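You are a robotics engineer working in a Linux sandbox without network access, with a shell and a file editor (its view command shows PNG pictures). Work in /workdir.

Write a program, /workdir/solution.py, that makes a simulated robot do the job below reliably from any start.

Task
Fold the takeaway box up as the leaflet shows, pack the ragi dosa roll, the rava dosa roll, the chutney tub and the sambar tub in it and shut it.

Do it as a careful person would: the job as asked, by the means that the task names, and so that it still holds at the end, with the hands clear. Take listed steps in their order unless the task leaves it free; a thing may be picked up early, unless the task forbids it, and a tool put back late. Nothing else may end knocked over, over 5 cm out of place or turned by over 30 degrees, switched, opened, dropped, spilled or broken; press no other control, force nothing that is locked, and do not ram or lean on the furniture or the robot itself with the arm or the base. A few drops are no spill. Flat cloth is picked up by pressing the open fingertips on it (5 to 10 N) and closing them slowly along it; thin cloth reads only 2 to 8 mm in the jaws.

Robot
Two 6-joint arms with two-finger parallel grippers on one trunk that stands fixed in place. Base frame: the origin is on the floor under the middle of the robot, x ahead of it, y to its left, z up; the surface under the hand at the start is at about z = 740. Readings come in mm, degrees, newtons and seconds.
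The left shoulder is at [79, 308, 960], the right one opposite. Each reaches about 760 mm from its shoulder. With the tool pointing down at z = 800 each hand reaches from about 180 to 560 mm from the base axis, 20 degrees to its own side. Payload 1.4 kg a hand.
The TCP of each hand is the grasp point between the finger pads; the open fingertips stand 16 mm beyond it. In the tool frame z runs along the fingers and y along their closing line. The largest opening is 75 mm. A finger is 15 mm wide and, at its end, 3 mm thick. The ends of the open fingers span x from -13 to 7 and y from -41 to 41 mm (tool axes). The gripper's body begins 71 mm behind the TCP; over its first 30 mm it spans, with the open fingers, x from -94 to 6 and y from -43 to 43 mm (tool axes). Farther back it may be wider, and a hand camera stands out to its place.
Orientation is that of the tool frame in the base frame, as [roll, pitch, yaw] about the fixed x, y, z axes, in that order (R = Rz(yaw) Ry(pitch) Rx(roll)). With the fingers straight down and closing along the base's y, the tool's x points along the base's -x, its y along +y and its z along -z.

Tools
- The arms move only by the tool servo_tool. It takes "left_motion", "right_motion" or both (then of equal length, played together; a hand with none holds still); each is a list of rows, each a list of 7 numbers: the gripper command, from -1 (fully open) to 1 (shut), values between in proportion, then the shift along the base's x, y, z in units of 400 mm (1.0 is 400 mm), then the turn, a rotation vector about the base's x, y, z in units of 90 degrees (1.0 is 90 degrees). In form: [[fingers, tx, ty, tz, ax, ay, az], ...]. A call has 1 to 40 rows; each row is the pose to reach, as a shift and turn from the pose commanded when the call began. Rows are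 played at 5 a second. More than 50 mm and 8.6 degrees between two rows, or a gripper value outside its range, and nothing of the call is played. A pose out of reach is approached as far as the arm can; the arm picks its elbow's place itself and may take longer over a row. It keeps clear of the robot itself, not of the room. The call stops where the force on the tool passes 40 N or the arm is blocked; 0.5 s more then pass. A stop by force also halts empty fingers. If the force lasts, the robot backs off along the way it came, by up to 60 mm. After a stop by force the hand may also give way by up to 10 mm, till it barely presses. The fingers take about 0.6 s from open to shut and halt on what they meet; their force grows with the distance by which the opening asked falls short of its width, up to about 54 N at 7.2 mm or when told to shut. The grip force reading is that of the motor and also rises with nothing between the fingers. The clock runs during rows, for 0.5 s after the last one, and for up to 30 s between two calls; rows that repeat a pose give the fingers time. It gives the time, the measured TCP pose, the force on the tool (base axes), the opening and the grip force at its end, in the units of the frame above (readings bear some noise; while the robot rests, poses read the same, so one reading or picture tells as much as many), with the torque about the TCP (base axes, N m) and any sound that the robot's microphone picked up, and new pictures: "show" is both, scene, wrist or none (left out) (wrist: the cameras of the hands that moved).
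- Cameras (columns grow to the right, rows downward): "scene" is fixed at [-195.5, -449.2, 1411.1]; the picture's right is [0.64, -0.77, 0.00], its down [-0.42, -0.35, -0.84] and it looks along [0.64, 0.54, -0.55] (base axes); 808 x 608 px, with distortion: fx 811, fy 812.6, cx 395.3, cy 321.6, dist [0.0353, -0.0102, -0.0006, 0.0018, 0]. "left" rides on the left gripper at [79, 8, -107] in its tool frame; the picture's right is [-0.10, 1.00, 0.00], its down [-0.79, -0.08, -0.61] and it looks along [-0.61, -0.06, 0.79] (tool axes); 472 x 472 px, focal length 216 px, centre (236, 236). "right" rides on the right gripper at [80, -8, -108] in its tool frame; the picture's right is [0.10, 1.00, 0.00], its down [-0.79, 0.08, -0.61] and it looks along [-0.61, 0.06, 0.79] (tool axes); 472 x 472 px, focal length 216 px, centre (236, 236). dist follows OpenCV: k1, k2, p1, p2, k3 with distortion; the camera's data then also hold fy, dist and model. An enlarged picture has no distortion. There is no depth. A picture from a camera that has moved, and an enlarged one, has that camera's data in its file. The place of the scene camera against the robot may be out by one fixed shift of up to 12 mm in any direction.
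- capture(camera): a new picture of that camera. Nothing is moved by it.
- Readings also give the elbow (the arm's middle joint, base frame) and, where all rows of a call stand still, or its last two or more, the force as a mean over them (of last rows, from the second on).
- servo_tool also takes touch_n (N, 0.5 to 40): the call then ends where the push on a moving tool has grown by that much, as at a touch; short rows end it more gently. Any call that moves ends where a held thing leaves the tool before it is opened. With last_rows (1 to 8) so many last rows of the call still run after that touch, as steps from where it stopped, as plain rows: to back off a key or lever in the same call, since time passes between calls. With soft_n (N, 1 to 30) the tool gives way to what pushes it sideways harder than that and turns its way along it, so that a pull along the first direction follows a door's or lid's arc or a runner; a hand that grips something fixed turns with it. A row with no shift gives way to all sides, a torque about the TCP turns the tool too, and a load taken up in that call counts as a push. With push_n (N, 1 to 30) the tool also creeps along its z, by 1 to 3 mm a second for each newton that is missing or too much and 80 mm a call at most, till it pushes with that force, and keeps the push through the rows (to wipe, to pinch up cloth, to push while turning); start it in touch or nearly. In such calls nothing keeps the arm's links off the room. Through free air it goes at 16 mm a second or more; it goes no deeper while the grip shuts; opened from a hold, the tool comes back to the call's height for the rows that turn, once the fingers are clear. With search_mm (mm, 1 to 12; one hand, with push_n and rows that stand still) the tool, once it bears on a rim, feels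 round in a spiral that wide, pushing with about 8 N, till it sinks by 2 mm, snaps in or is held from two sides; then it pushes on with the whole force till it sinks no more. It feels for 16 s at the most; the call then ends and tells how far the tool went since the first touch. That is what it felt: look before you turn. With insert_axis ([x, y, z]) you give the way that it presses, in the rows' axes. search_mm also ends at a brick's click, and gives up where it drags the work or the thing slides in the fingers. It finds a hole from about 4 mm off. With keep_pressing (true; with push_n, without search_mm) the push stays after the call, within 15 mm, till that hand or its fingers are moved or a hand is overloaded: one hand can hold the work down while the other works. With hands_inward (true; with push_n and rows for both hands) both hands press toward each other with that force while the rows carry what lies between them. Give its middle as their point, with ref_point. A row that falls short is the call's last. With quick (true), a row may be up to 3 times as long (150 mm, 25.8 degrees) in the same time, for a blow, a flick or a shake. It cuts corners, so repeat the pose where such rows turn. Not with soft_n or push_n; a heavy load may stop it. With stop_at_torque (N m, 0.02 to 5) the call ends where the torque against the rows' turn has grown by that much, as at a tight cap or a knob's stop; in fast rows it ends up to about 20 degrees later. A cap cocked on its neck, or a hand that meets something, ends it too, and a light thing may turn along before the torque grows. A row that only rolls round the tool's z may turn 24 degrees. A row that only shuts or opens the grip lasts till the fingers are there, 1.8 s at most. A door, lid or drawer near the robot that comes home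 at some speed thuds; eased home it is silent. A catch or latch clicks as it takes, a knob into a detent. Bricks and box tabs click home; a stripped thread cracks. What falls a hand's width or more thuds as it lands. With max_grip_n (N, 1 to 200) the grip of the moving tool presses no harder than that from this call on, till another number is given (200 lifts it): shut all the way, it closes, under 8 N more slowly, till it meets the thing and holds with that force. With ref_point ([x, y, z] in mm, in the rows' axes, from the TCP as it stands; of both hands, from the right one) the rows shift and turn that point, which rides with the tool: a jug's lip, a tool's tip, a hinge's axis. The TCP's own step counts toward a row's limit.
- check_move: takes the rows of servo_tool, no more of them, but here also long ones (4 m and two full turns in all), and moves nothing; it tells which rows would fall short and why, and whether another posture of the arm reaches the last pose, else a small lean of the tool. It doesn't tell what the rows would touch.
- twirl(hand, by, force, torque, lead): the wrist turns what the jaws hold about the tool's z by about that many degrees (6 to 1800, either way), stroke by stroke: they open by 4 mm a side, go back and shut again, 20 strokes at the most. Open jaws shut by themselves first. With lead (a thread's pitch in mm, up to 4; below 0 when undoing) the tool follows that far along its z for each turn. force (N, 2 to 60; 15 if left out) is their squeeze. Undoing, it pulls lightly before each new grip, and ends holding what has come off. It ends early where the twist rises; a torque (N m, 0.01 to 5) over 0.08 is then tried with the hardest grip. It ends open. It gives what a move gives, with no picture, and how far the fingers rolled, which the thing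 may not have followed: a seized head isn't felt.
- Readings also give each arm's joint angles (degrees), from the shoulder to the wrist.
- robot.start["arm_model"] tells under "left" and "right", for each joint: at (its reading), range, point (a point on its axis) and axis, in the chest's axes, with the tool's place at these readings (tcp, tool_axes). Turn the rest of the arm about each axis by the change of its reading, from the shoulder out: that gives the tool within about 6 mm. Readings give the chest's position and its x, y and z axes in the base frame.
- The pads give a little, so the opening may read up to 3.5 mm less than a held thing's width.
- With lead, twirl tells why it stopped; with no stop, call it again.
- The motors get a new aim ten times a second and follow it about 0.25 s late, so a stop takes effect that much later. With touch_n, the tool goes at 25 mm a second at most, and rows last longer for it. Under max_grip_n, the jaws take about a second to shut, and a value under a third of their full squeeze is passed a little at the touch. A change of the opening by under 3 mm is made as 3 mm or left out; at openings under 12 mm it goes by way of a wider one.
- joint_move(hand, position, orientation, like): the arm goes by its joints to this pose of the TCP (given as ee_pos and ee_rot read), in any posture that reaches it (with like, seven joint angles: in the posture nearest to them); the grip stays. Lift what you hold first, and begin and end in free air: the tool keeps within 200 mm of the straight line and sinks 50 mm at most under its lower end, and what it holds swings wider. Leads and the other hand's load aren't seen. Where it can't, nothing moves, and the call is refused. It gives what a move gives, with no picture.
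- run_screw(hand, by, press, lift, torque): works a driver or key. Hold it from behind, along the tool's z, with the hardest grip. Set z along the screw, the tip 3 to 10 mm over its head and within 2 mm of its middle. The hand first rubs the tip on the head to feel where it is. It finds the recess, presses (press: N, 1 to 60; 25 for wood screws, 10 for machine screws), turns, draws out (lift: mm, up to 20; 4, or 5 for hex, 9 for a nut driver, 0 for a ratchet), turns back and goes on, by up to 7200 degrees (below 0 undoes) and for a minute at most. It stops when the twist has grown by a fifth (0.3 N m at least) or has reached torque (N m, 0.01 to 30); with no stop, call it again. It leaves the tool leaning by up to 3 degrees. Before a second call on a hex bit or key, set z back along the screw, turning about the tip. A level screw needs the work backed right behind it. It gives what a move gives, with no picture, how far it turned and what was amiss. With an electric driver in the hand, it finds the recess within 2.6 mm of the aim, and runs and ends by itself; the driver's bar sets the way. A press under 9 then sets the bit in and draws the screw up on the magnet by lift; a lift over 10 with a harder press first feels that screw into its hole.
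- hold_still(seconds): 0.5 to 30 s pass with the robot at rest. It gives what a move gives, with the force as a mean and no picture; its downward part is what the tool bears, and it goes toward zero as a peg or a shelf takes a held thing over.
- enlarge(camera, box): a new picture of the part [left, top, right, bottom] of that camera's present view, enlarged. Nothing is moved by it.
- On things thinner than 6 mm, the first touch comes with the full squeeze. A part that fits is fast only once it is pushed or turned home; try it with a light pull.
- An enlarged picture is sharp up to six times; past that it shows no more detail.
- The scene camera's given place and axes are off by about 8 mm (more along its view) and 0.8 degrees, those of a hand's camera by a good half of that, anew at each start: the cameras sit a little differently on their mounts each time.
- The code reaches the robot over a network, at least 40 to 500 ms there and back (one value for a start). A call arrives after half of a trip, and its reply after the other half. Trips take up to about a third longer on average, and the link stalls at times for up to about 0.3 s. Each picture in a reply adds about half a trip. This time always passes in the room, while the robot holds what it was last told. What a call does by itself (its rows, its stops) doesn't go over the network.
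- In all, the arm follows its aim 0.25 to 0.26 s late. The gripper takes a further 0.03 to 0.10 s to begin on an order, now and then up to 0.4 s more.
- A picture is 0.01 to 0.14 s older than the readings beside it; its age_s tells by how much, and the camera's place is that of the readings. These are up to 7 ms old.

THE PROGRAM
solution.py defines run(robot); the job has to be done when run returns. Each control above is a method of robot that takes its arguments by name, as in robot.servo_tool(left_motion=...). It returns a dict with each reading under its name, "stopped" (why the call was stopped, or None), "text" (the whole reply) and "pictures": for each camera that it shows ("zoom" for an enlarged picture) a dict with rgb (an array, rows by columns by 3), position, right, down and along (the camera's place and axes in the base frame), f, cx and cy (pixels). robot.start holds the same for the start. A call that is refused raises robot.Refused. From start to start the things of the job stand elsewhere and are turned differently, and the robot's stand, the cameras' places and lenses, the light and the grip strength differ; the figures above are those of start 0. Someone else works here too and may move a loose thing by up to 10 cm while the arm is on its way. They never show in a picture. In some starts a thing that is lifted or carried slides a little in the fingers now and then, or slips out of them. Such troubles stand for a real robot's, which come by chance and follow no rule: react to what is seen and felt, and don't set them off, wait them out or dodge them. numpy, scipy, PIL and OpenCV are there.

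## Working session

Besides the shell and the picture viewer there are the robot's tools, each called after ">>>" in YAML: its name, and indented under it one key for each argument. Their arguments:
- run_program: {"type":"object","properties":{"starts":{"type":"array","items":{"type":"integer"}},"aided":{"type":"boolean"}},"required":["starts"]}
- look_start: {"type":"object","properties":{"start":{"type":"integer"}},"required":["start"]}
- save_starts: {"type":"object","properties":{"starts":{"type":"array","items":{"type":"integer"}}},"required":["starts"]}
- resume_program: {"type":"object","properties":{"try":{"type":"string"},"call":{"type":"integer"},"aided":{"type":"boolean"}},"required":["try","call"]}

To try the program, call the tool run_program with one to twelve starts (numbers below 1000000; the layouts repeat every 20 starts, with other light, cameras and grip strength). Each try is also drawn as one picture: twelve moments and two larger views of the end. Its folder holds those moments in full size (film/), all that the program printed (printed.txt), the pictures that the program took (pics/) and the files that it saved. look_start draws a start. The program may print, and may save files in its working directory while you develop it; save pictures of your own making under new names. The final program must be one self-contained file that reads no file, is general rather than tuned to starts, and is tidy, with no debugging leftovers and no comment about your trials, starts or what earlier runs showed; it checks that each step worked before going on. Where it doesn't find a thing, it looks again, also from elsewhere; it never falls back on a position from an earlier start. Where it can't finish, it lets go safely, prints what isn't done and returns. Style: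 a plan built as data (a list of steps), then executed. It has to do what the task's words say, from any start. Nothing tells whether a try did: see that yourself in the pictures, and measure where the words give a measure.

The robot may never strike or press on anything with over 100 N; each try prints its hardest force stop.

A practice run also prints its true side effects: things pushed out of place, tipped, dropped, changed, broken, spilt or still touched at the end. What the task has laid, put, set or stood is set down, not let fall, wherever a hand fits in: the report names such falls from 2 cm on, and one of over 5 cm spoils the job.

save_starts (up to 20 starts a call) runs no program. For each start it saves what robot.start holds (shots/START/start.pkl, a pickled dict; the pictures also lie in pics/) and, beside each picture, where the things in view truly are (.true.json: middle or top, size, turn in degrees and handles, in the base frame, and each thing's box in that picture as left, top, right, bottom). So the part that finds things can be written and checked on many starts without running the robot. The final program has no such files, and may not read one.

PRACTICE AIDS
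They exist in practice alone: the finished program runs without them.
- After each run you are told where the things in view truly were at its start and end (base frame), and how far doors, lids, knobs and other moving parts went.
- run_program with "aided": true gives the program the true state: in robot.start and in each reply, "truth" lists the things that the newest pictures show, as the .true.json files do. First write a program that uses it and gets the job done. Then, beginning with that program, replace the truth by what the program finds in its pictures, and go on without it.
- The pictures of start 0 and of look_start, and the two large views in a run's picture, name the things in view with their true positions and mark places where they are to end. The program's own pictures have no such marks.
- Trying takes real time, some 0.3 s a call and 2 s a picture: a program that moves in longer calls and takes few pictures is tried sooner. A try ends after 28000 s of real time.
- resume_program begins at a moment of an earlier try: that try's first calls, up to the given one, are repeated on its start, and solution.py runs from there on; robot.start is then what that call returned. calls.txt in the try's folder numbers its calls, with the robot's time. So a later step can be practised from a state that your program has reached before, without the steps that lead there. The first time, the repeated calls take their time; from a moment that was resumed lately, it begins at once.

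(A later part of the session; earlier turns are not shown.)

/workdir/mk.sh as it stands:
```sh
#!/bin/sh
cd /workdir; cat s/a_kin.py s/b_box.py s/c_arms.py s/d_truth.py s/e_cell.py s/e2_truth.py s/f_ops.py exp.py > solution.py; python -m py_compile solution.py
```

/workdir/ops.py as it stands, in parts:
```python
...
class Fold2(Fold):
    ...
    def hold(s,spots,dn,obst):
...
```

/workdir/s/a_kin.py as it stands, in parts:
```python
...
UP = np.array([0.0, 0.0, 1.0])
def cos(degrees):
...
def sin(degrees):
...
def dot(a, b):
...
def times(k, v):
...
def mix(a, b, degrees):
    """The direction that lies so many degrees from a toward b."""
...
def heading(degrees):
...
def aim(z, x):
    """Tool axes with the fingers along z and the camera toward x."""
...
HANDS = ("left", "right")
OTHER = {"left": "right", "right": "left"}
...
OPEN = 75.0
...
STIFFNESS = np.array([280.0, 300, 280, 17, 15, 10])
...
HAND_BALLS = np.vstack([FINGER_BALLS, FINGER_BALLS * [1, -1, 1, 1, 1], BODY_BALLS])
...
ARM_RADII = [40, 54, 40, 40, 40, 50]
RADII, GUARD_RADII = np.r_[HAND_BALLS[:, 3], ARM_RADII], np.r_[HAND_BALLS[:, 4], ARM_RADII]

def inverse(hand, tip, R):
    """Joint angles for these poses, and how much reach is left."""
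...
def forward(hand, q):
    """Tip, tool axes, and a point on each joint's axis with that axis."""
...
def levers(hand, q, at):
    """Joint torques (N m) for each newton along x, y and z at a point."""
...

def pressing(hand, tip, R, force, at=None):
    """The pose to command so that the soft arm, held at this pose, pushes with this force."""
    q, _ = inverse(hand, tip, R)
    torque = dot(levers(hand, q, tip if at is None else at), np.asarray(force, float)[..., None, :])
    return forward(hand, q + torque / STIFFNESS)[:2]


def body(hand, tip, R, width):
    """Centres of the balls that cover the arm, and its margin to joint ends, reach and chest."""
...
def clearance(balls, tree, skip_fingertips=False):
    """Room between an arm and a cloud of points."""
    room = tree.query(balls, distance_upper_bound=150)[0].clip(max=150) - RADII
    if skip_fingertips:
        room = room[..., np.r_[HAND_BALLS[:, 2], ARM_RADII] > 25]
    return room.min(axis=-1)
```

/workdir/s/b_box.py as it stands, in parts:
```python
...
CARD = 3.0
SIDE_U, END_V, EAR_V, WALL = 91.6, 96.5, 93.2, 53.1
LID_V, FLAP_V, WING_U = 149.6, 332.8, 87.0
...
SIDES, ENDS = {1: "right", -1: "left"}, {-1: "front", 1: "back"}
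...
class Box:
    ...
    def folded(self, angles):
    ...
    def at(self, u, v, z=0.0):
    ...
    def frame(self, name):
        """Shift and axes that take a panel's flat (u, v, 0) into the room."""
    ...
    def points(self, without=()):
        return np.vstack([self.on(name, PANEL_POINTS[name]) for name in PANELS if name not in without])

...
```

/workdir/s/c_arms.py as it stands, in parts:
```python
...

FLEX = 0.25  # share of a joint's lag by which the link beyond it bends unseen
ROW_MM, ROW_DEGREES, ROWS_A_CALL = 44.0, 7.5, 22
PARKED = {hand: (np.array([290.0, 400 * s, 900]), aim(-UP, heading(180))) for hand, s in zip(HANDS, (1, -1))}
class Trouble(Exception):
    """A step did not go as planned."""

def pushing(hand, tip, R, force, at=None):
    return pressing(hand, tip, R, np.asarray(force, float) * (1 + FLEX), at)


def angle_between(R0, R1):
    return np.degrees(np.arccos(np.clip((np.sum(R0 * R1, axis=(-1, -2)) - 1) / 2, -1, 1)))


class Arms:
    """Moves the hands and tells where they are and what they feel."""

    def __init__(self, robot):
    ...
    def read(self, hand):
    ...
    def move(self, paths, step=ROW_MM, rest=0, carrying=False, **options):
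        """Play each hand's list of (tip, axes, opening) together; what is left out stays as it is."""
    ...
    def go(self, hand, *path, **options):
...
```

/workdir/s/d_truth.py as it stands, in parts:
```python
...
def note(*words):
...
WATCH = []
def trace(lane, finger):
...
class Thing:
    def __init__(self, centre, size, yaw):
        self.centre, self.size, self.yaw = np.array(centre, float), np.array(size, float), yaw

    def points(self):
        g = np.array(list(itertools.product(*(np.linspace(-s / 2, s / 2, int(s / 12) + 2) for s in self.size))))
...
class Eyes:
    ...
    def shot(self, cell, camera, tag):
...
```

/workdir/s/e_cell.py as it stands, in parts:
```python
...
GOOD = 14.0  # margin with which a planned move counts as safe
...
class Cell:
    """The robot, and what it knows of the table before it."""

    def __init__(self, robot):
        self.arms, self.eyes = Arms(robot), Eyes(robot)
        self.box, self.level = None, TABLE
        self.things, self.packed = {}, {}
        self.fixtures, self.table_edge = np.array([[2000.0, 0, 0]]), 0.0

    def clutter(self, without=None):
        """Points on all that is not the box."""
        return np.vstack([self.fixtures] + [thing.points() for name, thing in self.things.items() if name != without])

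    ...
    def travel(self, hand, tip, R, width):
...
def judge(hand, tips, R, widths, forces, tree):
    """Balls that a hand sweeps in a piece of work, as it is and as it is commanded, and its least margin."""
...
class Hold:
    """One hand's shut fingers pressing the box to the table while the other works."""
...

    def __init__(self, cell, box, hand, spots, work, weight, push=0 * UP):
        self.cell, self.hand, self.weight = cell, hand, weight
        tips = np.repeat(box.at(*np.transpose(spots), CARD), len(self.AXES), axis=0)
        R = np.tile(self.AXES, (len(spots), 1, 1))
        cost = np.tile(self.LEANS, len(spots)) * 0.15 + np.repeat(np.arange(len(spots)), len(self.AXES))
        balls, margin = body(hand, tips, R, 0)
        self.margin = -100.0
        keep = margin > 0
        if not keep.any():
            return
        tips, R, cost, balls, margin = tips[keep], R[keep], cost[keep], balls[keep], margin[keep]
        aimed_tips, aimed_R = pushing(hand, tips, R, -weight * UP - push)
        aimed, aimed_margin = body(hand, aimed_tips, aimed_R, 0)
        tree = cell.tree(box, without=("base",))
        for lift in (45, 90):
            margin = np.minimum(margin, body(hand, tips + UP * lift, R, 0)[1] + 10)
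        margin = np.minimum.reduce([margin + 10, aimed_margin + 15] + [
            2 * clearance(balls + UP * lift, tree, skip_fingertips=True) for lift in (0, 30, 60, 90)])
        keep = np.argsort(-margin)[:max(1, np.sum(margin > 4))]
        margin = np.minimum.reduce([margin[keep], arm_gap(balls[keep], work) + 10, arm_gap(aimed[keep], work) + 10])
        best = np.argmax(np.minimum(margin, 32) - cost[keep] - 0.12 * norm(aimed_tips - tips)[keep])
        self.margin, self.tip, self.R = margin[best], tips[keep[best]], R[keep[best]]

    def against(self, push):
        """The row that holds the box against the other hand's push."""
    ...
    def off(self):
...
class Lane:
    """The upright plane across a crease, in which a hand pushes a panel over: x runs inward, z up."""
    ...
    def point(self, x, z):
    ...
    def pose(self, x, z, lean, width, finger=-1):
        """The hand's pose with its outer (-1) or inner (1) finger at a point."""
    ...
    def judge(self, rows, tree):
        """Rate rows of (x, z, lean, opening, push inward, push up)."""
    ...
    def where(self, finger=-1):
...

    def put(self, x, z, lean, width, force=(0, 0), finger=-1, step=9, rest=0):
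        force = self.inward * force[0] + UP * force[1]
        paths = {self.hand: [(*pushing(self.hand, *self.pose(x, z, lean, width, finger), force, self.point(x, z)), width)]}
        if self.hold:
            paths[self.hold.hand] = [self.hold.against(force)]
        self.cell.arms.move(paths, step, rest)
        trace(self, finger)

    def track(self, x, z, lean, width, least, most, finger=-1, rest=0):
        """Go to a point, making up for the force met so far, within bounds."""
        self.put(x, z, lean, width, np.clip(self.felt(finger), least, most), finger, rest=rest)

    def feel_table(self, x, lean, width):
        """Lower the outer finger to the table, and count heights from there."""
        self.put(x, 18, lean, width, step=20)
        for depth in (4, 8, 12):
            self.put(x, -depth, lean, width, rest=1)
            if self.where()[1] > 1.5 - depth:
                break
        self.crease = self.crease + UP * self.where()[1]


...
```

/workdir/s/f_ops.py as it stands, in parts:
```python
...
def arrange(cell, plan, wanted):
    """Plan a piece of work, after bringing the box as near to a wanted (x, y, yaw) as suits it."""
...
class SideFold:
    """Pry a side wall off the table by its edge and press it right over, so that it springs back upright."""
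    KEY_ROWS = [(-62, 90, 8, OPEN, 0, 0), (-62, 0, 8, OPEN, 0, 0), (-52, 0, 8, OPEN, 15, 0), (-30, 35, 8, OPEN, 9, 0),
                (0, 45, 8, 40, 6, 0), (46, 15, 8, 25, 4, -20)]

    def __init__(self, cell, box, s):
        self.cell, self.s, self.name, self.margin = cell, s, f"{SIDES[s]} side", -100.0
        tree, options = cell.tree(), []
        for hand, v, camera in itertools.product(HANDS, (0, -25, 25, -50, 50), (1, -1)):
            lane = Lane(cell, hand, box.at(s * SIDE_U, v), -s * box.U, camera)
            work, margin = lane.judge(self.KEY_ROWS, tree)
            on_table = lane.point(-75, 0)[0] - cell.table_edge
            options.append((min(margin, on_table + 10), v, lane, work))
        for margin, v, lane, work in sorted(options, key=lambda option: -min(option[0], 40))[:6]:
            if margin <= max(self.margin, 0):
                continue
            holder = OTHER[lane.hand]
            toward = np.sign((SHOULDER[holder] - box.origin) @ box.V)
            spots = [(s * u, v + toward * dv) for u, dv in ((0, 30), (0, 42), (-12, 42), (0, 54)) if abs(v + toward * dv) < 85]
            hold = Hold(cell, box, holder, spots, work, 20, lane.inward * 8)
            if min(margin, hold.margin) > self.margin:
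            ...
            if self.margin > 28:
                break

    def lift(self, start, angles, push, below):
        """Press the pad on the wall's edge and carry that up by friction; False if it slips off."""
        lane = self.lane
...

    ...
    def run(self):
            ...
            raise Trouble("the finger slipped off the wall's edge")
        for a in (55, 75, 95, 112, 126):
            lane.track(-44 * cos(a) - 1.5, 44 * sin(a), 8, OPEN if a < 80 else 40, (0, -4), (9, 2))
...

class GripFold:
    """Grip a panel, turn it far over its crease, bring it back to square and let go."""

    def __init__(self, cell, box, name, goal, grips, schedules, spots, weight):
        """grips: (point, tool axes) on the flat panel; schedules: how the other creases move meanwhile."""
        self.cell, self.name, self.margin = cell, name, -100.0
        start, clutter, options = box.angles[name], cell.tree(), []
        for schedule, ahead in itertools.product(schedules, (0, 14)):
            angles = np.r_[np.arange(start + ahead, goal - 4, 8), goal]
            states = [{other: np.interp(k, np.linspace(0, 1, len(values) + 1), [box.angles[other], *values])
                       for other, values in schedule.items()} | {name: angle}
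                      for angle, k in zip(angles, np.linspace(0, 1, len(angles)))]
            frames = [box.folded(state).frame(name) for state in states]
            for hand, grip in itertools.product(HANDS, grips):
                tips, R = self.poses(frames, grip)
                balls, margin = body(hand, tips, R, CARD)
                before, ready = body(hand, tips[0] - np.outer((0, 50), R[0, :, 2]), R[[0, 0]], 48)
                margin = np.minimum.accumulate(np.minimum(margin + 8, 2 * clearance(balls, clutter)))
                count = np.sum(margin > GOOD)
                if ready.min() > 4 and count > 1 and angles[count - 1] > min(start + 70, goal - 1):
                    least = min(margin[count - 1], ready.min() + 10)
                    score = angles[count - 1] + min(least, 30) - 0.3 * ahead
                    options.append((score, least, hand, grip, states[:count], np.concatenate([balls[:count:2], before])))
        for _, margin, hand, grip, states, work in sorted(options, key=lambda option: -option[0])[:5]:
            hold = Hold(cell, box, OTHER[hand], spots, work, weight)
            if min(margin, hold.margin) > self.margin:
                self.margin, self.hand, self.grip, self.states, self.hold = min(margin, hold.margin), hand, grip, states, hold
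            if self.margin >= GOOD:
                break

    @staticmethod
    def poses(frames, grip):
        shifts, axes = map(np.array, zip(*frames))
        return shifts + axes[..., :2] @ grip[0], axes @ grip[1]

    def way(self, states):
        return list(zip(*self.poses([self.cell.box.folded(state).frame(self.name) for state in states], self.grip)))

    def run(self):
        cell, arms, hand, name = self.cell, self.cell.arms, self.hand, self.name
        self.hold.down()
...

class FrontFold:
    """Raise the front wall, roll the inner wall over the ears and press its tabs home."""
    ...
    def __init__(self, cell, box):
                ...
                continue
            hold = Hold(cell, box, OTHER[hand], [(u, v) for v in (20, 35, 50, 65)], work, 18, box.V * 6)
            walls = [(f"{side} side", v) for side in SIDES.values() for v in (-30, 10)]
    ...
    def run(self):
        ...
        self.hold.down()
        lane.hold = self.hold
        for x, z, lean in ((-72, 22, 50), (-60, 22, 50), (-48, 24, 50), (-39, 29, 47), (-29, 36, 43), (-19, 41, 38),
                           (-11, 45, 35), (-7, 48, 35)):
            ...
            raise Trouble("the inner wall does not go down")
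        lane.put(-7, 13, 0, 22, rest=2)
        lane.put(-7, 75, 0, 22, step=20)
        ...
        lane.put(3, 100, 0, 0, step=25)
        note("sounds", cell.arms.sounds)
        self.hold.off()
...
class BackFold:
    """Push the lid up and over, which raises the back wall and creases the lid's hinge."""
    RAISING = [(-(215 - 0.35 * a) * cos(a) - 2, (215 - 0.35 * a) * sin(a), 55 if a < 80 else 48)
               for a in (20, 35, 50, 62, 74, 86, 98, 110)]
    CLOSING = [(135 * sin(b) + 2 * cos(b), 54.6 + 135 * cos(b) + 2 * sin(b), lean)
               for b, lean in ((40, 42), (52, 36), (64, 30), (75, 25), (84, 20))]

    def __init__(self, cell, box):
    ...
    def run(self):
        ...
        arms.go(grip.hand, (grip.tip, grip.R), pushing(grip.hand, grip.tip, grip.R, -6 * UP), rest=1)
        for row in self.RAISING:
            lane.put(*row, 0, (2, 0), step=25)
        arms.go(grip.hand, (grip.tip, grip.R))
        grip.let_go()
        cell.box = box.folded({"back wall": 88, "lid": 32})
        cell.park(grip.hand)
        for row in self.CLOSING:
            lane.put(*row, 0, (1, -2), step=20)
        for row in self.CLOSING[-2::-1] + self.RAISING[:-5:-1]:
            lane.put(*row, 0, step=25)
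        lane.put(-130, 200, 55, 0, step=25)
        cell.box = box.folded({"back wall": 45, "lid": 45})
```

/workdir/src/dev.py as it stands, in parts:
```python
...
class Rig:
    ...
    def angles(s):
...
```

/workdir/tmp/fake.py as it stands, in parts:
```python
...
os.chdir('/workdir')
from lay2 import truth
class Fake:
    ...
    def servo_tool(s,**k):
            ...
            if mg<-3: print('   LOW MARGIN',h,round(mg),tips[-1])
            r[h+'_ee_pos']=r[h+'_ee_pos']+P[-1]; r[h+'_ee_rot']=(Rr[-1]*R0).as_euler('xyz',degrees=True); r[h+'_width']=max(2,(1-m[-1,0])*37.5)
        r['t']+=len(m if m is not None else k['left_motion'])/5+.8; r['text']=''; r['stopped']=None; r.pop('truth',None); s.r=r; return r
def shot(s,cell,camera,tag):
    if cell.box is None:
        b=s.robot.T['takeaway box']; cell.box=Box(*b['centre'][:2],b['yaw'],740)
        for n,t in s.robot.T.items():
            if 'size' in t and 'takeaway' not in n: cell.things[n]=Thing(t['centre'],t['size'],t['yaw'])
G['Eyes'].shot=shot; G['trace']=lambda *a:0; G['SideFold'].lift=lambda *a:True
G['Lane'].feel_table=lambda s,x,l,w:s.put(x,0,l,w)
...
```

```bash
cd /workdir; python - <<'E'
def sub(p,a,b):
    s=open(p).read(); assert a in s,(p,a); open(p,'w').write(s.replace(a,b))
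sub('s/a_kin.py','''def pressing(hand, tip, R, force, at=None):
    """The pose to command so that the soft arm, held at this pose, pushes with this force."""
    q, _ = inverse(hand, tip, R)
    torque = dot(levers(hand, q, tip if at is None else at), np.asarray(force, float)[..., None, :])
    return forward(hand, q + torque / STIFFNESS)[:2]
''','''def pushing(hand, tip, R, force, at=None):
    """The pose to command so that the soft arm, held at this pose, pushes with this force."""
    q, _ = inverse(hand, tip, R)
    torque = dot(levers(hand, q, tip if at is None else at), np.asarray(force, float)[..., None, :])
    return forward(hand, q + torque / STIFFNESS * (1 + FLEX))[:2]


def overhang(R):
    """How far the lowest corner of the shut fingers lies below their tip."""
    return np.maximum(13 * R[..., 2, 0], -7 * R[..., 2, 0]) + 3 * np.abs(R[..., 2, 1])
''')
sub('s/a_kin.py','CHEST =',"FLEX = np.array([0.25, 0.25, 0.25, 0.1, 0.1, 0.1])  # share of a joint's lag by which its link bends unseen\nCHEST =")
sub('s/c_arms.py',"FLEX = 0.25  # share of a joint's lag by which the link beyond it bends unseen\n","")
sub('s/c_arms.py','''def pushing(hand, tip, R, force, at=None):
    return pressing(hand, tip, R, np.asarray(force, float) * (1 + FLEX), at)


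''','')
sub('s/e_cell.py','''        cost = np.tile(self.LEANS''','''        tips[:, 2] += overhang(R)
        cost = np.tile(self.LEANS''')
sub('s/e_cell.py','len(spots)) * 0.15 +','len(spots)) * 0.3 +')
sub('s/e_cell.py','np.minimum(margin, 32) - cost','np.minimum(margin, 26) - cost')
sub('s/e_cell.py','''    def put(self, x, z, lean, width, force=(0, 0), finger=-1, step=9, rest=0):
        force = self.inward * force[0] + UP * force[1]
        paths = {self.hand: [(*pushing(self.hand, *self.pose(x, z, lean, width, finger), force, self.point(x, z)), width)]}
        if self.hold:
            paths[self.hold.hand] = [self.hold.against(force)]
        self.cell.arms.move(paths, step, rest)
        trace(self, finger)
''','''    def stroke(self, rows, finger=-1, step=9, rest=0):
        """Go through rows of (x, z, lean, opening, push inward, push up) in one go."""
        forces = [self.inward * row[4] + UP * row[5] for row in rows]
        paths = {self.hand: [(*pushing(self.hand, *self.pose(*row[:4], finger), force, self.point(*row[:2])), row[3])
                             for row, force in zip(rows, forces)]}
        if self.hold:
            paths[self.hold.hand] = [self.hold.against(force) for force in forces]
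        self.cell.arms.move(paths, step, rest)
        trace(self, finger)

    def put(self, x, z, lean, width, force=(0, 0), **options):
        self.stroke([(x, z, lean, width, *force)], **options)
''')
sub('s/e_cell.py','least, most), finger, rest=rest)','least, most), finger=finger, rest=rest)')
sub('s/e_cell.py','''        for depth in (4, 8, 12):
            self.put(x, -depth, lean, width, rest=1)
            if self.where()[1] > 1.5 - depth:
                break
''','''        for z in (4, 0, -4, -8, -12):
            self.put(x, z, lean, width, rest=1)
            if self.where()[1] > z + 2.5:
                break
''')
s=open('s/f_ops.py').read(); a=s.index('    def lift(self, start'); b=s.index('        for a in (55, 75, 95, 112, 126):')
s=s[:a]+'''    def press_edge(self, angle, push):
        """Bring the pad against the wall's edge; tells where that edge is."""
        lane = self.lane
        height, down = max(WALL * sin(angle) - 9, 0), -2 * (angle < 10)
        lane.put(-WALL * cos(angle) - 12, height + 3, 8, OPEN, step=14)
        lane.put(-WALL * cos(angle), height, 8, OPEN, (3, down))
        for share in (0.55, 1):
            lane.put(lane.where()[0], height, 8, OPEN, (push * share, down), step=14)
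        if lane.where()[0] > 16 - WALL * cos(angle):
            self.back_off()
            raise Trouble("the finger rode over the wall's edge")
        return lane.where()[0]

    def back_off(self):
        x, z = self.lane.where()
        self.lane.stroke([(x, z + 3, 8, OPEN, 0, 0), (-67, max(z + 3, 20), 8, OPEN, 0, 0)], step=20)

    def pry(self):
        """A brisk lift by friction, after which the edge stays clear of the table."""
        x = self.press_edge(0, 13)
        rows = [(x + WALL * (1 - cos(a)), WALL * sin(a), 8, OPEN, 13, lift) for a, lift in ((5, 3), (13, 3), (22, 2), (30, 1))]
        self.lane.stroke(rows + rows[-1:] + [(x, 27, 8, OPEN, 0, 0), (-66, 22, 8, OPEN, 0, 0)], step=22)

    def lift(self, start):
        """Carry the edge up by friction till the wall is steep enough to be pushed."""
        lane = self.lane
        x = self.press_edge(start, 12)
        for before, angle in itertools.pairwise([start] + [a for a in (25, 42) if a > start]):
            lane.put(lane.where()[0] + WALL * (cos(before) - cos(angle)), WALL * sin(angle) - 8, 8, OPEN, (12, 0))
            if lane.where()[0] > x + WALL * (cos(start) - cos(angle)) + 28:
                self.back_off()
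                raise Trouble("the finger slipped off the wall's edge")

    def run(self):
        cell, lane = self.cell, self.lane
        self.hold.down()
        cell.travel(lane.hand, *lane.pose(-62, 90, 8, OPEN), OPEN)
        cell.confirm(lane.hand)
        lane.crease, lane.inward, lane.hold = cell.box.at(self.s * SIDE_U, self.v), -self.s * cell.box.U, self.hold
        lane.feel_table(-64, 8, OPEN)
        angle = cell.box.angles[self.name]
        if angle < 7:
            self.pry()
            angle = 9
        if angle < 42:
            self.lift(angle)
'''+s[b:]
open('s/f_ops.py','w').write(s)
sub('s/f_ops.py','(-52, 0, 8, OPEN, 15, 0)','(-52, 0, 8, OPEN, 13, 0)')
sub('tmp/fake.py',"G['SideFold'].lift=lambda *a:True","G['SideFold'].lift=G['SideFold'].pry=lambda *a:True")
E
./mk.sh; python tmp/fake.py 5 | grep -v "^  top\|^t=" | tail -8
```

```text
arrange GripFold [390.  20. 180.] 30 None
left front ear left {'left side': 90, 'left fron': -40} {'left side': 90, 'left fron': 163} 26 
arrange FrontFold [390.  20. 180.] 32 None
sounds []
arrange BackFold [390.  20. 180.] 19 [390. 120. 180.]
arrange BackFold [390. 120. 180.] 23 None
end
5 calls 287 cpu 19
```

>>> run_program:
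  starts: [5]
  aided: true

```text
start 5: the program ran to its end; ended at 802 s after 379 calls; force stops 0; side effects: none; picture: runs/054_start5/film.png
truly, at the start (base frame, mm): takeaway box middle [407.0, 28.0, 741.0], turned 161.0 degrees; ragi dosa roll middle [550.0, -489.0, 756.0], turned -71.0 degrees; takeaway box inside top [406.0, 26.0, 743.0], turned 161.0 degrees; rava dosa roll middle [568.0, -547.0, 756.0], turned -74.0 degrees; chutney tub middle [325.0, 354.0, 754.0], turned 168.0 degrees; sambar tub middle [636.0, 238.0, 754.0], turned 30.0 degrees; takeaway box lid middle [328.0, -200.0, 741.0], turned to 0.0 degrees (shut 90.0, open 0.0); takeaway box lid flap middle [290.0, -308.0, 741.0], turned to 0.0 degrees (shut 90.0, open 0.0); takeaway box left lid wing middle [428.0, -239.0, 741.0], turned to 0.0 degrees (shut 90.0, open 0.0); takeaway box right lid wing middle [224.0, -168.0, 741.0], turned to 0.0 degrees (shut 90.0, open 0.0); takeaway box back wall middle [366.0, -89.0, 741.0], turned to -0.0 degrees (shut 90.0, open 0.0); takeaway box left back ear middle [478.0, -127.0, 742.0], turned to 0.0 degrees (shut 90.0, open 0.0); takeaway box right back ear middle [255.0, -50.0, 742.0], turned to 0.0 degrees (shut 90.0, open 0.0); takeaway box right front ear middle [335.0, 182.0, 741.0], turned to 0.0 degrees (shut 90.0, open 0.0); takeaway box left side middle [518.0, -11.0, 741.0], turned to -0.0 degrees (shut 90.0, open 0.0); takeaway box right side middle [295.0, 66.0, 741.0], turned to -0.0 degrees (shut 90.0, open 0.0)
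truly, at the end (base frame, mm): takeaway box middle [400.0, 267.0, 741.0], turned -174.0 degrees; ragi dosa roll middle [550.0, -489.0, 756.0], turned -71.0 degrees; takeaway box inside top [400.0, 265.0, 743.0], turned -174.0 degrees; rava dosa roll middle [568.0, -547.0, 756.0], turned -74.0 degrees; chutney tub middle [323.0, 385.0, 754.0], turned 157.0 degrees; sambar tub middle [636.0, 238.0, 754.0], turned 30.0 degrees; takeaway box wall top middle [389.0, 359.0, 795.0], turned to 77.9 degrees (shut 90.0, open 0.0); takeaway box front wall middle [389.0, 363.0, 768.0], turned to 89.6 degrees (shut 90.0, open 0.0); takeaway box right side middle [309.0, 256.0, 768.0], turned to 90.7 degrees (shut 90.0, open 0.0); takeaway box left side middle [491.0, 277.0, 768.0], turned to 89.3 degrees (shut 90.0, open 0.0); takeaway box right back ear middle [349.0, 167.0, 768.0], turned to 90.0 degrees (shut 90.0, open 0.0); takeaway box back wall middle [413.0, 149.0, 757.0], turned to 35.7 degrees (shut 90.0, open 0.0); takeaway box left back ear middle [472.0, 180.0, 768.0], turned to 88.7 degrees (shut 90.0, open 0.0); steel dosa platter middle [559.0, -518.0, 744.0], turned -73.0 degrees; takeaway box right lid wing middle [316.0, 48.0, 839.0], turned to 0.0 degrees (shut 90.0, open 0.0); takeaway box lid middle [423.0, 62.0, 836.0], turned to 8.4 degrees (shut 90.0, open 0.0)
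truly, parts that move: takeaway box lid turns from 90 (shut) to 0 (open) degrees: 0 at the start, -1.6 to 26.5 on the way, 8.4 at the end; takeaway box lid flap turns from 90 (shut) to 0 (open) degrees: 0 at the start, -1.5 to 2.8 on the way, 0.6 at the end; takeaway box left lid wing turns from 90 (shut) to 0 (open) degrees: 0 at the start, 0 to 0.1 on the way, 0.1 at the end; takeaway box right lid wing turns from 90 (shut) to 0 (open) degrees: 0 at the start, 0 to 0 on the way, 0 at the end; takeaway box back wall turns from 90 (shut) to 0 (open) degrees: -0 at the start, -1.6 to 79.8 on the way, 35.7 at the end; takeaway box left back ear turns from 90 (shut) to 0 (open) degrees: 0 at the start, -78.3 to 159.6 on the way, 88.7 at the end; takeaway box right back ear turns from 90 (shut) to 0 (open) degrees: 0 at the start, -78.8 to 163.4 on the way, 90 at the end; takeaway box right front ear turns from 90 (shut) to 0 (open) degrees: 0 at the start, -75.5 to 162.1 on the way, 89.6 at the end
80 rs=90 rfe=26 rbe=91 ls=88 lfe=-40 lbe=89
arrange GripFold [388.  17. 180.] 27 None
right front ear left {'right sid': 90, 'right fro': 26} {'right sid': 90, 'right fro': 163} 23 lbe=89 ls=88 rbe=91 rfe=26 rs=90
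  top 2 lbe=89 ls=88 rbe=91 rfe=162 rs=90
t=509 [388.  17.] 180 rs=91 rfe=90 rbe=91 ls=88 lfe=-40 lbe=89
arrange GripFold [388.  17. 180.] 27 [370.  20. 180.]
t=539 [376.  22.] 180 rs=90 rfe=90 rbe=91 ls=88 lfe=-40 lbe=89
arrange GripFold [376.  22. 180.] 31 None
left front ear left {'left side': 90, 'left fron': -40} {'left side': 90, 'left fron': 163} 27 lbe=89 lfe=-40 ls=89 rbe=91 rfe=90 rs=90
  top 2 lbe=89 lfe=158 ls=89 rbe=91 rfe=90 rs=90
t=597 [376.  24.] -180 rs=90 rfe=90 rbe=91 ls=89 lfe=88 lbe=89
arrange FrontFold [ 376.   24. -180.] 32 None
     |-135,9 F0,-0:0/-0/-0 |-101,7 F0,1:1/-0/-0 |-92,9 F-0,2:3/1/1 |-85,16 F1,2:7/4/3 |-74,22 F4,1:12/10/9 |-61,25 F8,-2:8/23/16 |-45,24 F3,1:17/25/12 |-40,28 F3,1:25/23/10 |-29,37 F4,-0:38/18/6 |-17,41 F2,2:52/13/4 |-12,44 F2,2:58/11/4 |-7,47 F2,2:64/11/4 |-9,63 F2,2:66/11/3 |-0,80 F1,2:73/13/4 |11,85 F2,-1:80/15/5 |20,78 F2,-1:87/15/5 |28,70 F4,-4:90/25/9 |36,62 F4,-7:90/57/12 |39,51 F1,-8:90/95/11 |41,45 F-2,-12:90/98/26 |17,23 F-2,-6:90/98/30 |18,24 F-1,-5:90/98/42 |19,17 F-1,-6:90/98/52 |19,13 F-1,-6:90/98/55 |19,11 F-1,-4:90/98/57 |18,11 F-2,-1:89/93/69 |18,11 F-2,-2:89/75/96 |14,12 F-2,-1:90/70/110 |13,11 F-1,-0:90/71/109 |0,13 F-2,1:90/70/109 |-5,74 F-1,1:90/70/109 |5,75 F-1,0:90/70/109 |4,56 F-0,-1:90/70/109 |3,52 F-0,1:90/70/109 |2,44 F-0,-2:90/70/109 |-1,29 F-0,0:90/70/109 |-4,11 F0,-1:90/70/108 |2,59 F0,2:90/70/108 |2,99 F0,2:90/70/108
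sounds []
t=701 [377.  14.] -179 fw=90 wt=70 iw=108 rs=91 rfe=90 rbe=90 ls=90 lfe=90 lbe=88
arrange BackFold [ 377.   14. -179.] 19 [390. 120. 180.]
t=731 [391. 118.] 180 fw=90 wt=70 iw=108 rs=91 rfe=90 rbe=90 ls=90 lfe=90 lbe=88
arrange BackFold [391. 118. 180.] 24 None
     |-305,25 F0,-0:?/0 |-250,23 F-0,1:?/-2 |-237,48 F1,0:?/2 |-196,73 F2,-1:?/15 |-168,116 F1,0:?/16 |-129,152 F2,-1:?/18 |-93,171 F2,0:?/18 |-54,182 F2,-0:?/18 |-14,187 F2,-1:?/17 |25,182 F1,-1:?/16 |59,168 F2,-1:?/26 |86,156 F0,-1:66/14 |107,137 F1,-1:69/15 |121,114 F1,-1:72/16 |131,90 F0,-1:76/17 |136,71 F0,-1:80/17 |130,90 F0,0:75/15 |121,114 F0,1:71/14 |106,138 F1,-0:65/14 |88,158 F0,1:61/13 |58,164 F-1,1:54/12 |23,178 F-0,0:48/10 |-15,184 F0,-0:?/10 |-54,182 F1,-1:?/8 |-130,199 F-0,0:?/8
t=802 [400. 267.] -174 fw=90 wt=78 iw=101 bw=36 l=8 rs=91 rfe=90 rbe=90 ls=89 lfe=90 lbe=89
end
```

```bash
cd /workdir
cat > tmp/sub.py <<'E'
def sub(p,a,b):
    p='/workdir/'+p; s=open(p).read(); assert s.count(a)==1,(p,a,s.count(a)); open(p,'w').write(s.replace(a,b))
def between(p,a,b,new):
    p='/workdir/'+p; s=open(p).read(); assert s.count(a)==1,(p,a,s.count(a)); i=s.index(a); j=s.index(b,i) if b else len(s); open(p,'w').write(s[:i]+new+s[j:])
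E
python - <<'E'
exec(open('/workdir/tmp/sub.py').read())
F='s/f_ops.py'
sub(F,'''        lane.hold = self.hold
        for x, z, lean in ((-72''','''        lane.crease, lane.inward, lane.hold = cell.box.at(self.u, -END_V), cell.box.V, self.hold
        for x, z, lean in ((-72''')
between(F,'''        lane.put(-7, 13, 0, 22, rest=2)''','''        note("sounds"''','''        top = lane.where()[0] + cell.arms.width(lane.hand) / 2
        lane.put(top - 11, 13, 0, 22, rest=2)
        lane.put(top - 11, 75, 0, 22, step=20)
        lane.put(top, 75, 0, 0, rest=2)
        lane.put(top, 53, 0, 0)
        for push in (5, 12, 20, 24):
            lane.put(top, max(lane.where()[1], 48), 0, 0, (0, -push), rest=2)
        lane.put(top, 60, 0, 0)
        lane.put(top, 100, 0, 0, step=25)
''')
between(F,'class GripFold:','class FrontFold:','''class GripFold:
    """Grip a panel, turn it far over its crease, bring it back to square and let go."""

    def __init__(self, cell, box, name, goal, grips, schedules, spots, weight):
        """grips: (point, tool axes) on the flat panel; schedules: first and last angles of the other creases."""
        self.cell, self.name, self.margin = cell, name, -100.0
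        start, clutter, options = box.angles[name], cell.tree(), []
        for schedule, ahead in itertools.product(schedules, (0, 14)):
            angles = np.r_[np.arange(start + ahead, goal - 4, 8), goal]
            states = [{other: first + (last - first) * k for other, (first, last) in schedule.items()} | {name: angle}
                      for angle, k in zip(angles, np.linspace(0, 1, len(angles)))]
            frames = self.frames(box, states)
            for hand, grip in itertools.product(HANDS, grips):
                tips, R = self.poses(frames, grip)
                balls, margin = body(hand, tips, R, CARD)
                before, ready = body(hand, tips[0] - np.outer((0, 50), R[0, :, 2]), R[[0, 0]], 48)
                margin = np.minimum.accumulate(np.minimum(margin + 8, 2 * clearance(balls, clutter)))
                count = np.sum(margin > GOOD)
                if ready.min() > 4 and count > 2 and angles[count - 2] > min(start + 60, goal - 13):
                    least = min(margin[count - 1], ready.min() + 10)
                    score = angles[count - 1] + min(least, 30) - 0.3 * ahead
                    options.append((score, least, hand, grip, states[:count], np.concatenate([balls[:count:2], before])))
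        for _, margin, hand, grip, states, work in sorted(options, key=lambda option: -option[0])[:5]:
            hold = Hold(cell, box, OTHER[hand], spots, work, weight, [box.folded(states[1]), box.folded(states[-1])])
            if min(margin, hold.margin) > self.margin:
                self.margin, self.hand, self.grip, self.states, self.hold = min(margin, hold.margin), hand, grip, states, hold
            if self.margin >= GOOD:
                break

    def frames(self, box, states):
        """The panel as it stands now, turned as in the first state; then the panel in each state."""
        frames = [box.folded(state).frame(self.name) for state in states]
        return [(*box.frame(self.name), frames[0][1])] + [(shift, axes, axes) for shift, axes in frames]

    @staticmethod
    def poses(frames, grip):
        shifts, axes, facing = map(np.array, zip(*frames))
        return shifts + axes[..., :2] @ grip[0], facing @ grip[1]

    def way(self, states):
        return list(zip(*self.poses(self.frames(self.cell.box, states), self.grip)))

    def run(self):
        cell, arms, hand, name = self.cell, self.cell.arms, self.hand, self.name
        self.hold.down()
        tip, R = self.way(self.states)[0]
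        cell.travel(hand, tip - 50 * R[:, 2], R, 48)
        cell.confirm(hand)
        over, first, *way = self.way(self.states)
        arms.go(hand, over, (None, None, 16), first, step=18, rest=1)
        arms.go(hand, (None, None, 0), rest=3)
        if not 0.8 < arms.width(hand) < 7:
            raise Trouble(f"the {name} is not in the jaws")
        note(name, hand, self.states[0], self.states[-1], self.margin, cell.angles())
        arms.go(hand, *way, step=15, rest=8)
        note("  top", arms.width(hand), cell.angles())
        settled = max(0.62 * (self.states[-1][name] - 12), self.states[0][name])
        back = [state for state in self.states[::-1] if state[name] > settled + 3]
        back.append({**(back or self.states)[-1], name: settled})
        way = self.way(back)[1:]
        arms.go(hand, *way, step=15)
        arms.go(hand, (None, None, 30), rest=3)
        tip, R = way[-1]
        arms.go(hand, (tip - 55 * R[:, 2],), step=20)
        self.hold.off()
        cell.box = cell.box.folded({name: settled})


def ear_fold(cell, box, s, t):
    down = np.array([-s, 0.0, 0])
    grips = [(np.array([s * (SIDE_U + 32), t * (EAR_V + 40 + 4 * camera)]), aim(down, np.array([0, t * camera, 0.0])))
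             for camera in (1, -1)]
    spots = [(s * u, t * v) for u, v in ((0, -20), (-25, -20), (0, -50), (-30, -50), (-40, 30))]
    return GripFold(cell, box, f"{SIDES[s]} {ENDS[t]} ear", 163, grips, [{f"{SIDES[s]} side": (90, 90)}], spots, 12)


def wing_fold(cell, box, s):
    out, down = np.array([s, 0.0, 0]), np.array([0, -1.0, 0])
    grips = [(np.array([s * (WING_U + 33), 296.0]), aim(mix(down, -out, slant), out)) for slant in (18, 28)]
    schedules = [{"back wall": (a0, a1), "lid": (b0, b1)}
                 for a0, a1, b0, b1 in ((62, 76, 38, 40), (70, 82, 38, 40), (56, 66, 36, 40))]
    spots = [(-s * u, v) for u, v in ((40, -30), (55, -50), (20, -55), (55, 0))]
    return GripFold(cell, box, f"{SIDES[s]} lid wing", 160, grips, schedules, spots, 16)


def flap_fold(cell, box):
    grips = [(np.array([20 * camera, FLAP_V + 22]), aim(np.array([0, -1.0, 0]), np.array([camera, 0, 0.0])))
             for camera in (1, -1)]
    schedules = [{"back wall": (a0, a1), "lid": (b0, b1)}
                 for a0, a1, b0, b1 in ((70, 42, 42, 32), (60, 42, 42, 32), (78, 42, 42, 32))]
    spots = [(u, v) for u in (-55, 55) for v in (-50, 0, 50)]
    return GripFold(cell, box, "lid flap", 125, grips, schedules, spots, 14)


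''')
sub(F,'work, 20, lane.inward * 8)','work, 20, push=lane.inward * 8)')
sub(F,'work, 18, box.V * 6)','work, 18, push=box.V * 6)')
sub('s/e_cell.py','work, weight, push=0 * UP):','work, weight, later=(), push=0 * UP):')
sub('s/e_cell.py','''        tree = cell.tree(box, without=("base",))
''','''        tree = cKDTree(np.vstack([cell.clutter()] + [state.points(without=("base",)) for state in (box, *later)]))
''')
between(F,'    RAISING = [','    def __init__','''    RAISING = [(-(215 - 0.35 * a) * cos(a) - 2, (215 - 0.35 * a) * sin(a), 55 if a < 80 else 48)
               for a in (20, 35, 50, 62, 74, 86, 98, 110)] + [(78, 159, 45), (90, 149, 42)]
    CLOSING = [(s * sin(b) + 2, 56 + s * cos(b), lean) for b, s, lean in ((50, 120, 38), (58, 113, 34), (67, 106, 30))]

''')
between(F,'''        for row in self.RAISING:
            lane.put''',None,'''        for row in self.RAISING:
            lane.put(*row, 0, (2, 0), step=25)
        lane.put(*self.RAISING[-1], 0, (2, -4))
        arms.go(grip.hand, (grip.tip, grip.R))
        arms.go(grip.hand, (None, None, 44), rest=2)
        away = grip.tip + UP * 42
        arms.go(grip.hand, (away - box.V * 12,), (away - box.V * 70,), step=15)
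        for row in self.CLOSING:
            lane.put(*row, 0, (1, -3), step=15)
        lane.stroke([(*row, 0, 0, 0) for row in self.CLOSING[-2::-1] + self.RAISING[:-7:-1] + [(-150, 200, 55)]], step=40)
        cell.box = box.folded({"back wall": 40, "lid": 35})


# ----------------------------------------------------------------- packing

class Pack:
    """Take a roll or a tub and set it down at its place in the box."""

    def __init__(self, cell, name, places):
        """places: (u, v) in the box; a roll lies along v."""
        self.cell, self.name, self.margin = cell, name, -100.0
        box, thing = cell.box, cell.things[name]
        self.roll = "roll" in name
        self.opening, self.squeeze = (50, 4.5) if self.roll else (72, 9)
        across = thing.yaw + (np.array([0, 180]) if self.roll else np.arange(0, 360, 20))
        placed = box.yaw + (np.array([0, 180]) if self.roll else np.arange(0, 360, 30))
        across, placed, lean, cant = np.array(list(itertools.product(
            across, placed, (0, 12, -12, 24, -24, 36, -36, 46, -46), (0, 12, -12, 24, -24) if self.roll else (0,)))).T

        def axes(closing):
            along = heading(closing + 90)
            return aim(mix(mix(-UP, heading(closing), cant), along, lean), along)

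        R0, R1 = axes(across), axes(placed)
        height = np.maximum(overhang(R0) + 3 + 25 * np.abs(sin(cant)), 7)
        pick = np.array([*thing.centre[:2], thing.bottom]) + times(height, UP) + times(8 * np.tan(np.radians(np.abs(lean))), R0[..., 2] * [1, 1, 0])
        around = cKDTree(np.vstack([cell.clutter(name, "steel dosa platter"), box.points()]))
        inside = cKDTree(np.vstack([cell.clutter(name), box.points(without=("base",))]))
        best = -1e9
        for hand, (rank, (u, v)) in itertools.product(HANDS, enumerate(places)):
            offset = pick - [*thing.centre[:2], thing.bottom]
            put = box.at(u, v, CARD + 1) + np.einsum("nij,nkj,nk->ni", R1, R0, offset)
            margin = np.full(len(R0), 40.0)
            for tips, R, width, tree, lifts in ((pick, R0, self.opening, around, (0, 45)),
                                                (put, R1, thing.size[0] + 6, inside, (0, 35, 70))):
                for lift in lifts:
                    balls, room = body(hand, tips + UP * lift, R, width)
                    floor = (balls[:, :, 2] - RADII)[:, BEHIND > 25].min(axis=1) - cell.level
                    margin = np.minimum.reduce([margin, room + 8, 3 * clearance(balls, tree) + 12, 3 * floor])
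            score = np.minimum(margin, 24) - 0.15 * np.abs(lean) - 0.4 * np.abs(cant) - 3 * rank
            i = np.argmax(score)
            if score[i] > best:
                best, self.margin, self.hand, self.place = score[i], margin[i], hand, (u, v)
                self.pick, self.put, self.yaw = (pick[i], R0[i]), (put[i], R1[i]), box.yaw
                self.info = lean[i], cant[i]

    def run(self):
        cell, arms, hand, name = self.cell, self.cell.arms, self.hand, self.name
        thing, (tip, R) = cell.things[name], self.pick
        note("pack", name, hand, self.margin, self.info, self.place)
        cell.travel(hand, tip + UP * 45, R, self.opening)
        arms.go(hand, (tip,), step=12, rest=1)
        arms.go(hand, (None, None, 0), rest=8, max_grip_n=self.squeeze)
        held = arms.width(hand)
        note("  held", held, arms.reading[hand + "_finger_force"])
        if abs(held - thing.size[0]) > 8:
            raise Trouble(f"the {name} is not in the jaws")
        arms.go(hand, (tip + UP * 40,), step=12, carrying=True)
        del cell.things[name]
        tip, R = self.put
        arms.travel(hand, tip + UP * 70, R, 0, cell.tree(cell.box), cell.level, load=22)
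        cell.confirm(hand)
        arms.go(hand, (tip + UP * 12,), step=15, carrying=True)
        arms.go(hand, (tip,), step=5, rest=1, carrying=True)
        note("  at", arms.width(hand), arms.force(hand, tip))
        arms.go(hand, (None, None, held + 9), rest=4, max_grip_n=200)
        arms.go(hand, (tip + UP * 70,), step=15)
        cell.things[name] = Thing(cell.box.at(*self.place, CARD + thing.size[2] / 2), thing.size, self.yaw)


# ---------------------------------------------------------------- shutting

class Shut:
    def __init__(self, cell, box):
        self.cell, self.margin = cell, -100.0
        a, b = box.angles["back wall"], box.angles["lid"]
        self.rows = [self.row(a, b, 190, 18, -25), self.row(a, b, 160, 18, -25)] + [
            self.row(*state) for state in ((60, 40, 155, 10, -25), (75, 42, 150, 6, -22), (85, 46, 145, 3, -20), (90, 52, 140, 2, -15),
                                           (90, 60, 135, 2, -15), (90, 68, 130, 2, -15), (90, 74, 125, 2, -15))]
        for hand, camera in itertools.product(HANDS, (1, -1)):
            lane = Lane(cell, hand, box.at(0, END_V), -box.V, camera)
            work, margin = lane.judge([(*row, 0, 2, 0) for row in self.rows], cell.tree())
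            if margin > self.margin:
                self.margin, self.lane = margin, lane

    @staticmethod
    def row(a, b, along, off, lean):
        return (-WALL * cos(a) - along * cos(a + b) - off * sin(a + b),
                1.5 + WALL * sin(a) + along * sin(a + b) - off * cos(a + b), lean)

    def run(self):
        cell, lane = self.cell, self.lane
        x, z, lean = self.rows[0]
        cell.travel(lane.hand, *lane.pose(x + 10, z + 20, lean, 0), 0)
        cell.confirm(lane.hand)
        for row in self.rows:
            lane.put(*row, 0, step=15)
''')
sub('s/a_kin.py','np.r_[HAND_BALLS[:, 2], ARM_RADII] > 25]','BEHIND > 25]')
sub('s/a_kin.py','RADII, GUARD_RADII =','BEHIND = np.r_[HAND_BALLS[:, 2], [200] * len(ARM_RADII)]\nRADII, GUARD_RADII =')
sub('s/e_cell.py','def clutter(self, without=None):','def clutter(self, *without):')
sub('s/e_cell.py','if name != without]','if name not in without]')
sub('s/d_truth.py','''np.array(size, float), yaw
''','''np.array(size, float), yaw
        self.bottom = self.centre[2] - self.size[2] / 2
''')
E
cat > exp.py <<'E'
@guarded
def run(robot):
    cell=Cell(robot); cell.survey()
    WATCH[:]=["front wall","wall top","inner wall"]
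    arrange(cell,lambda b:FrontFold(cell,b),(390,40,180)).run(); cell.survey()
    WATCH[:]=["back wall","lid"]
    arrange(cell,lambda b:BackFold(cell,b),(390,100,180)).run(); cell.survey()
    for s in (1,-1):
        arrange(cell,lambda b:wing_fold(cell,b,s),(380,0,270)).run(); cell.survey()
    arrange(cell,lambda b:flap_fold(cell,b),(380,0,270)).run(); cell.survey()
    for n,p in (("ragi dosa roll",(-58,0)),("rava dosa roll",(-12,0)),("chutney tub",(45,36)),("sambar tub",(45,-36))):
        Pack(cell,n,[(p[0]*np.sign(cell.box.U[1]),p[1])]).run(); cell.survey()
    WATCH[:]=["back wall","lid","left lid wing","right lid wing","lid flap"]
    arrange(cell,lambda b:Shut(cell,b),(380,0,270)).run()
    cell.eyes.shot(cell,"scene","end"); note(cell.angles())
E
./mk.sh; sed -i "s/cell.box=Box(\*b\['centre'\]\[:2\],b\['yaw'\],740)/cell.box=Box(*b['centre'][:2],b['yaw'],740,eval(os.environ.get('ANG','{}')))/; s/^from lay2 import truth/from lay2 import truth\nEARS={**{f'{s} side':90 for s in('left','right')},**{f'{s} {e} ear':88 for s in('left','right') for e in('front','back')}}/" tmp/fake.py
sed -i "s/r\[h+'_width'\]=max(2,(1-m\[-1,0\])\*37.5)/r[h+'_width']=max({4.5:32,9:56}.get(k.get('max_grip_n'),2),(1-m[-1,0])*37.5)/" tmp/fake.py
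ANG=EARS python tmp/fake.py 5 2>&1| grep -v "^  top\|^t=" | tail -40; grep -n " 59[0-9]\.[0-9] s\| 60[0-9]\.[0-9] s" runs/054_start5/calls.txt
```

```text
arrange FrontFold [407.  28. 161.] 26 [390.  40. 180.]
arrange FrontFold [390.  40. 180.] 30 None
sounds []
arrange BackFold [390.  40. 180.] 22 None
end
Traceback (most recent call last):
  File "/workdir/tmp/fake.py", line 35, in <module>
    try: G['run'](f)
         ~~~~~~~~^^^
  File "<string>", line 708, in run
  File "<string>", line 1214, in run
  File "<string>", line 793, in arrange
  File "<string>", line 1214, in <lambda>
  File "<string>", line 983, in wing_fold
  File "<string>", line 921, in __init__
IndexError: index 21 is out of bounds for axis 0 with size 21
260:260 591.1 s servo_tool
261:261 593.4 s servo_tool
262:262 593.9 s capture
263:263 597.0 s servo_tool
264:264 601.6 s servo_tool
265:265 602.1 s capture
266:266 603.8 s servo_tool
267:267 607.5 s servo_tool
268:268 607.9 s capture
269:269 609.7 s servo_tool
```

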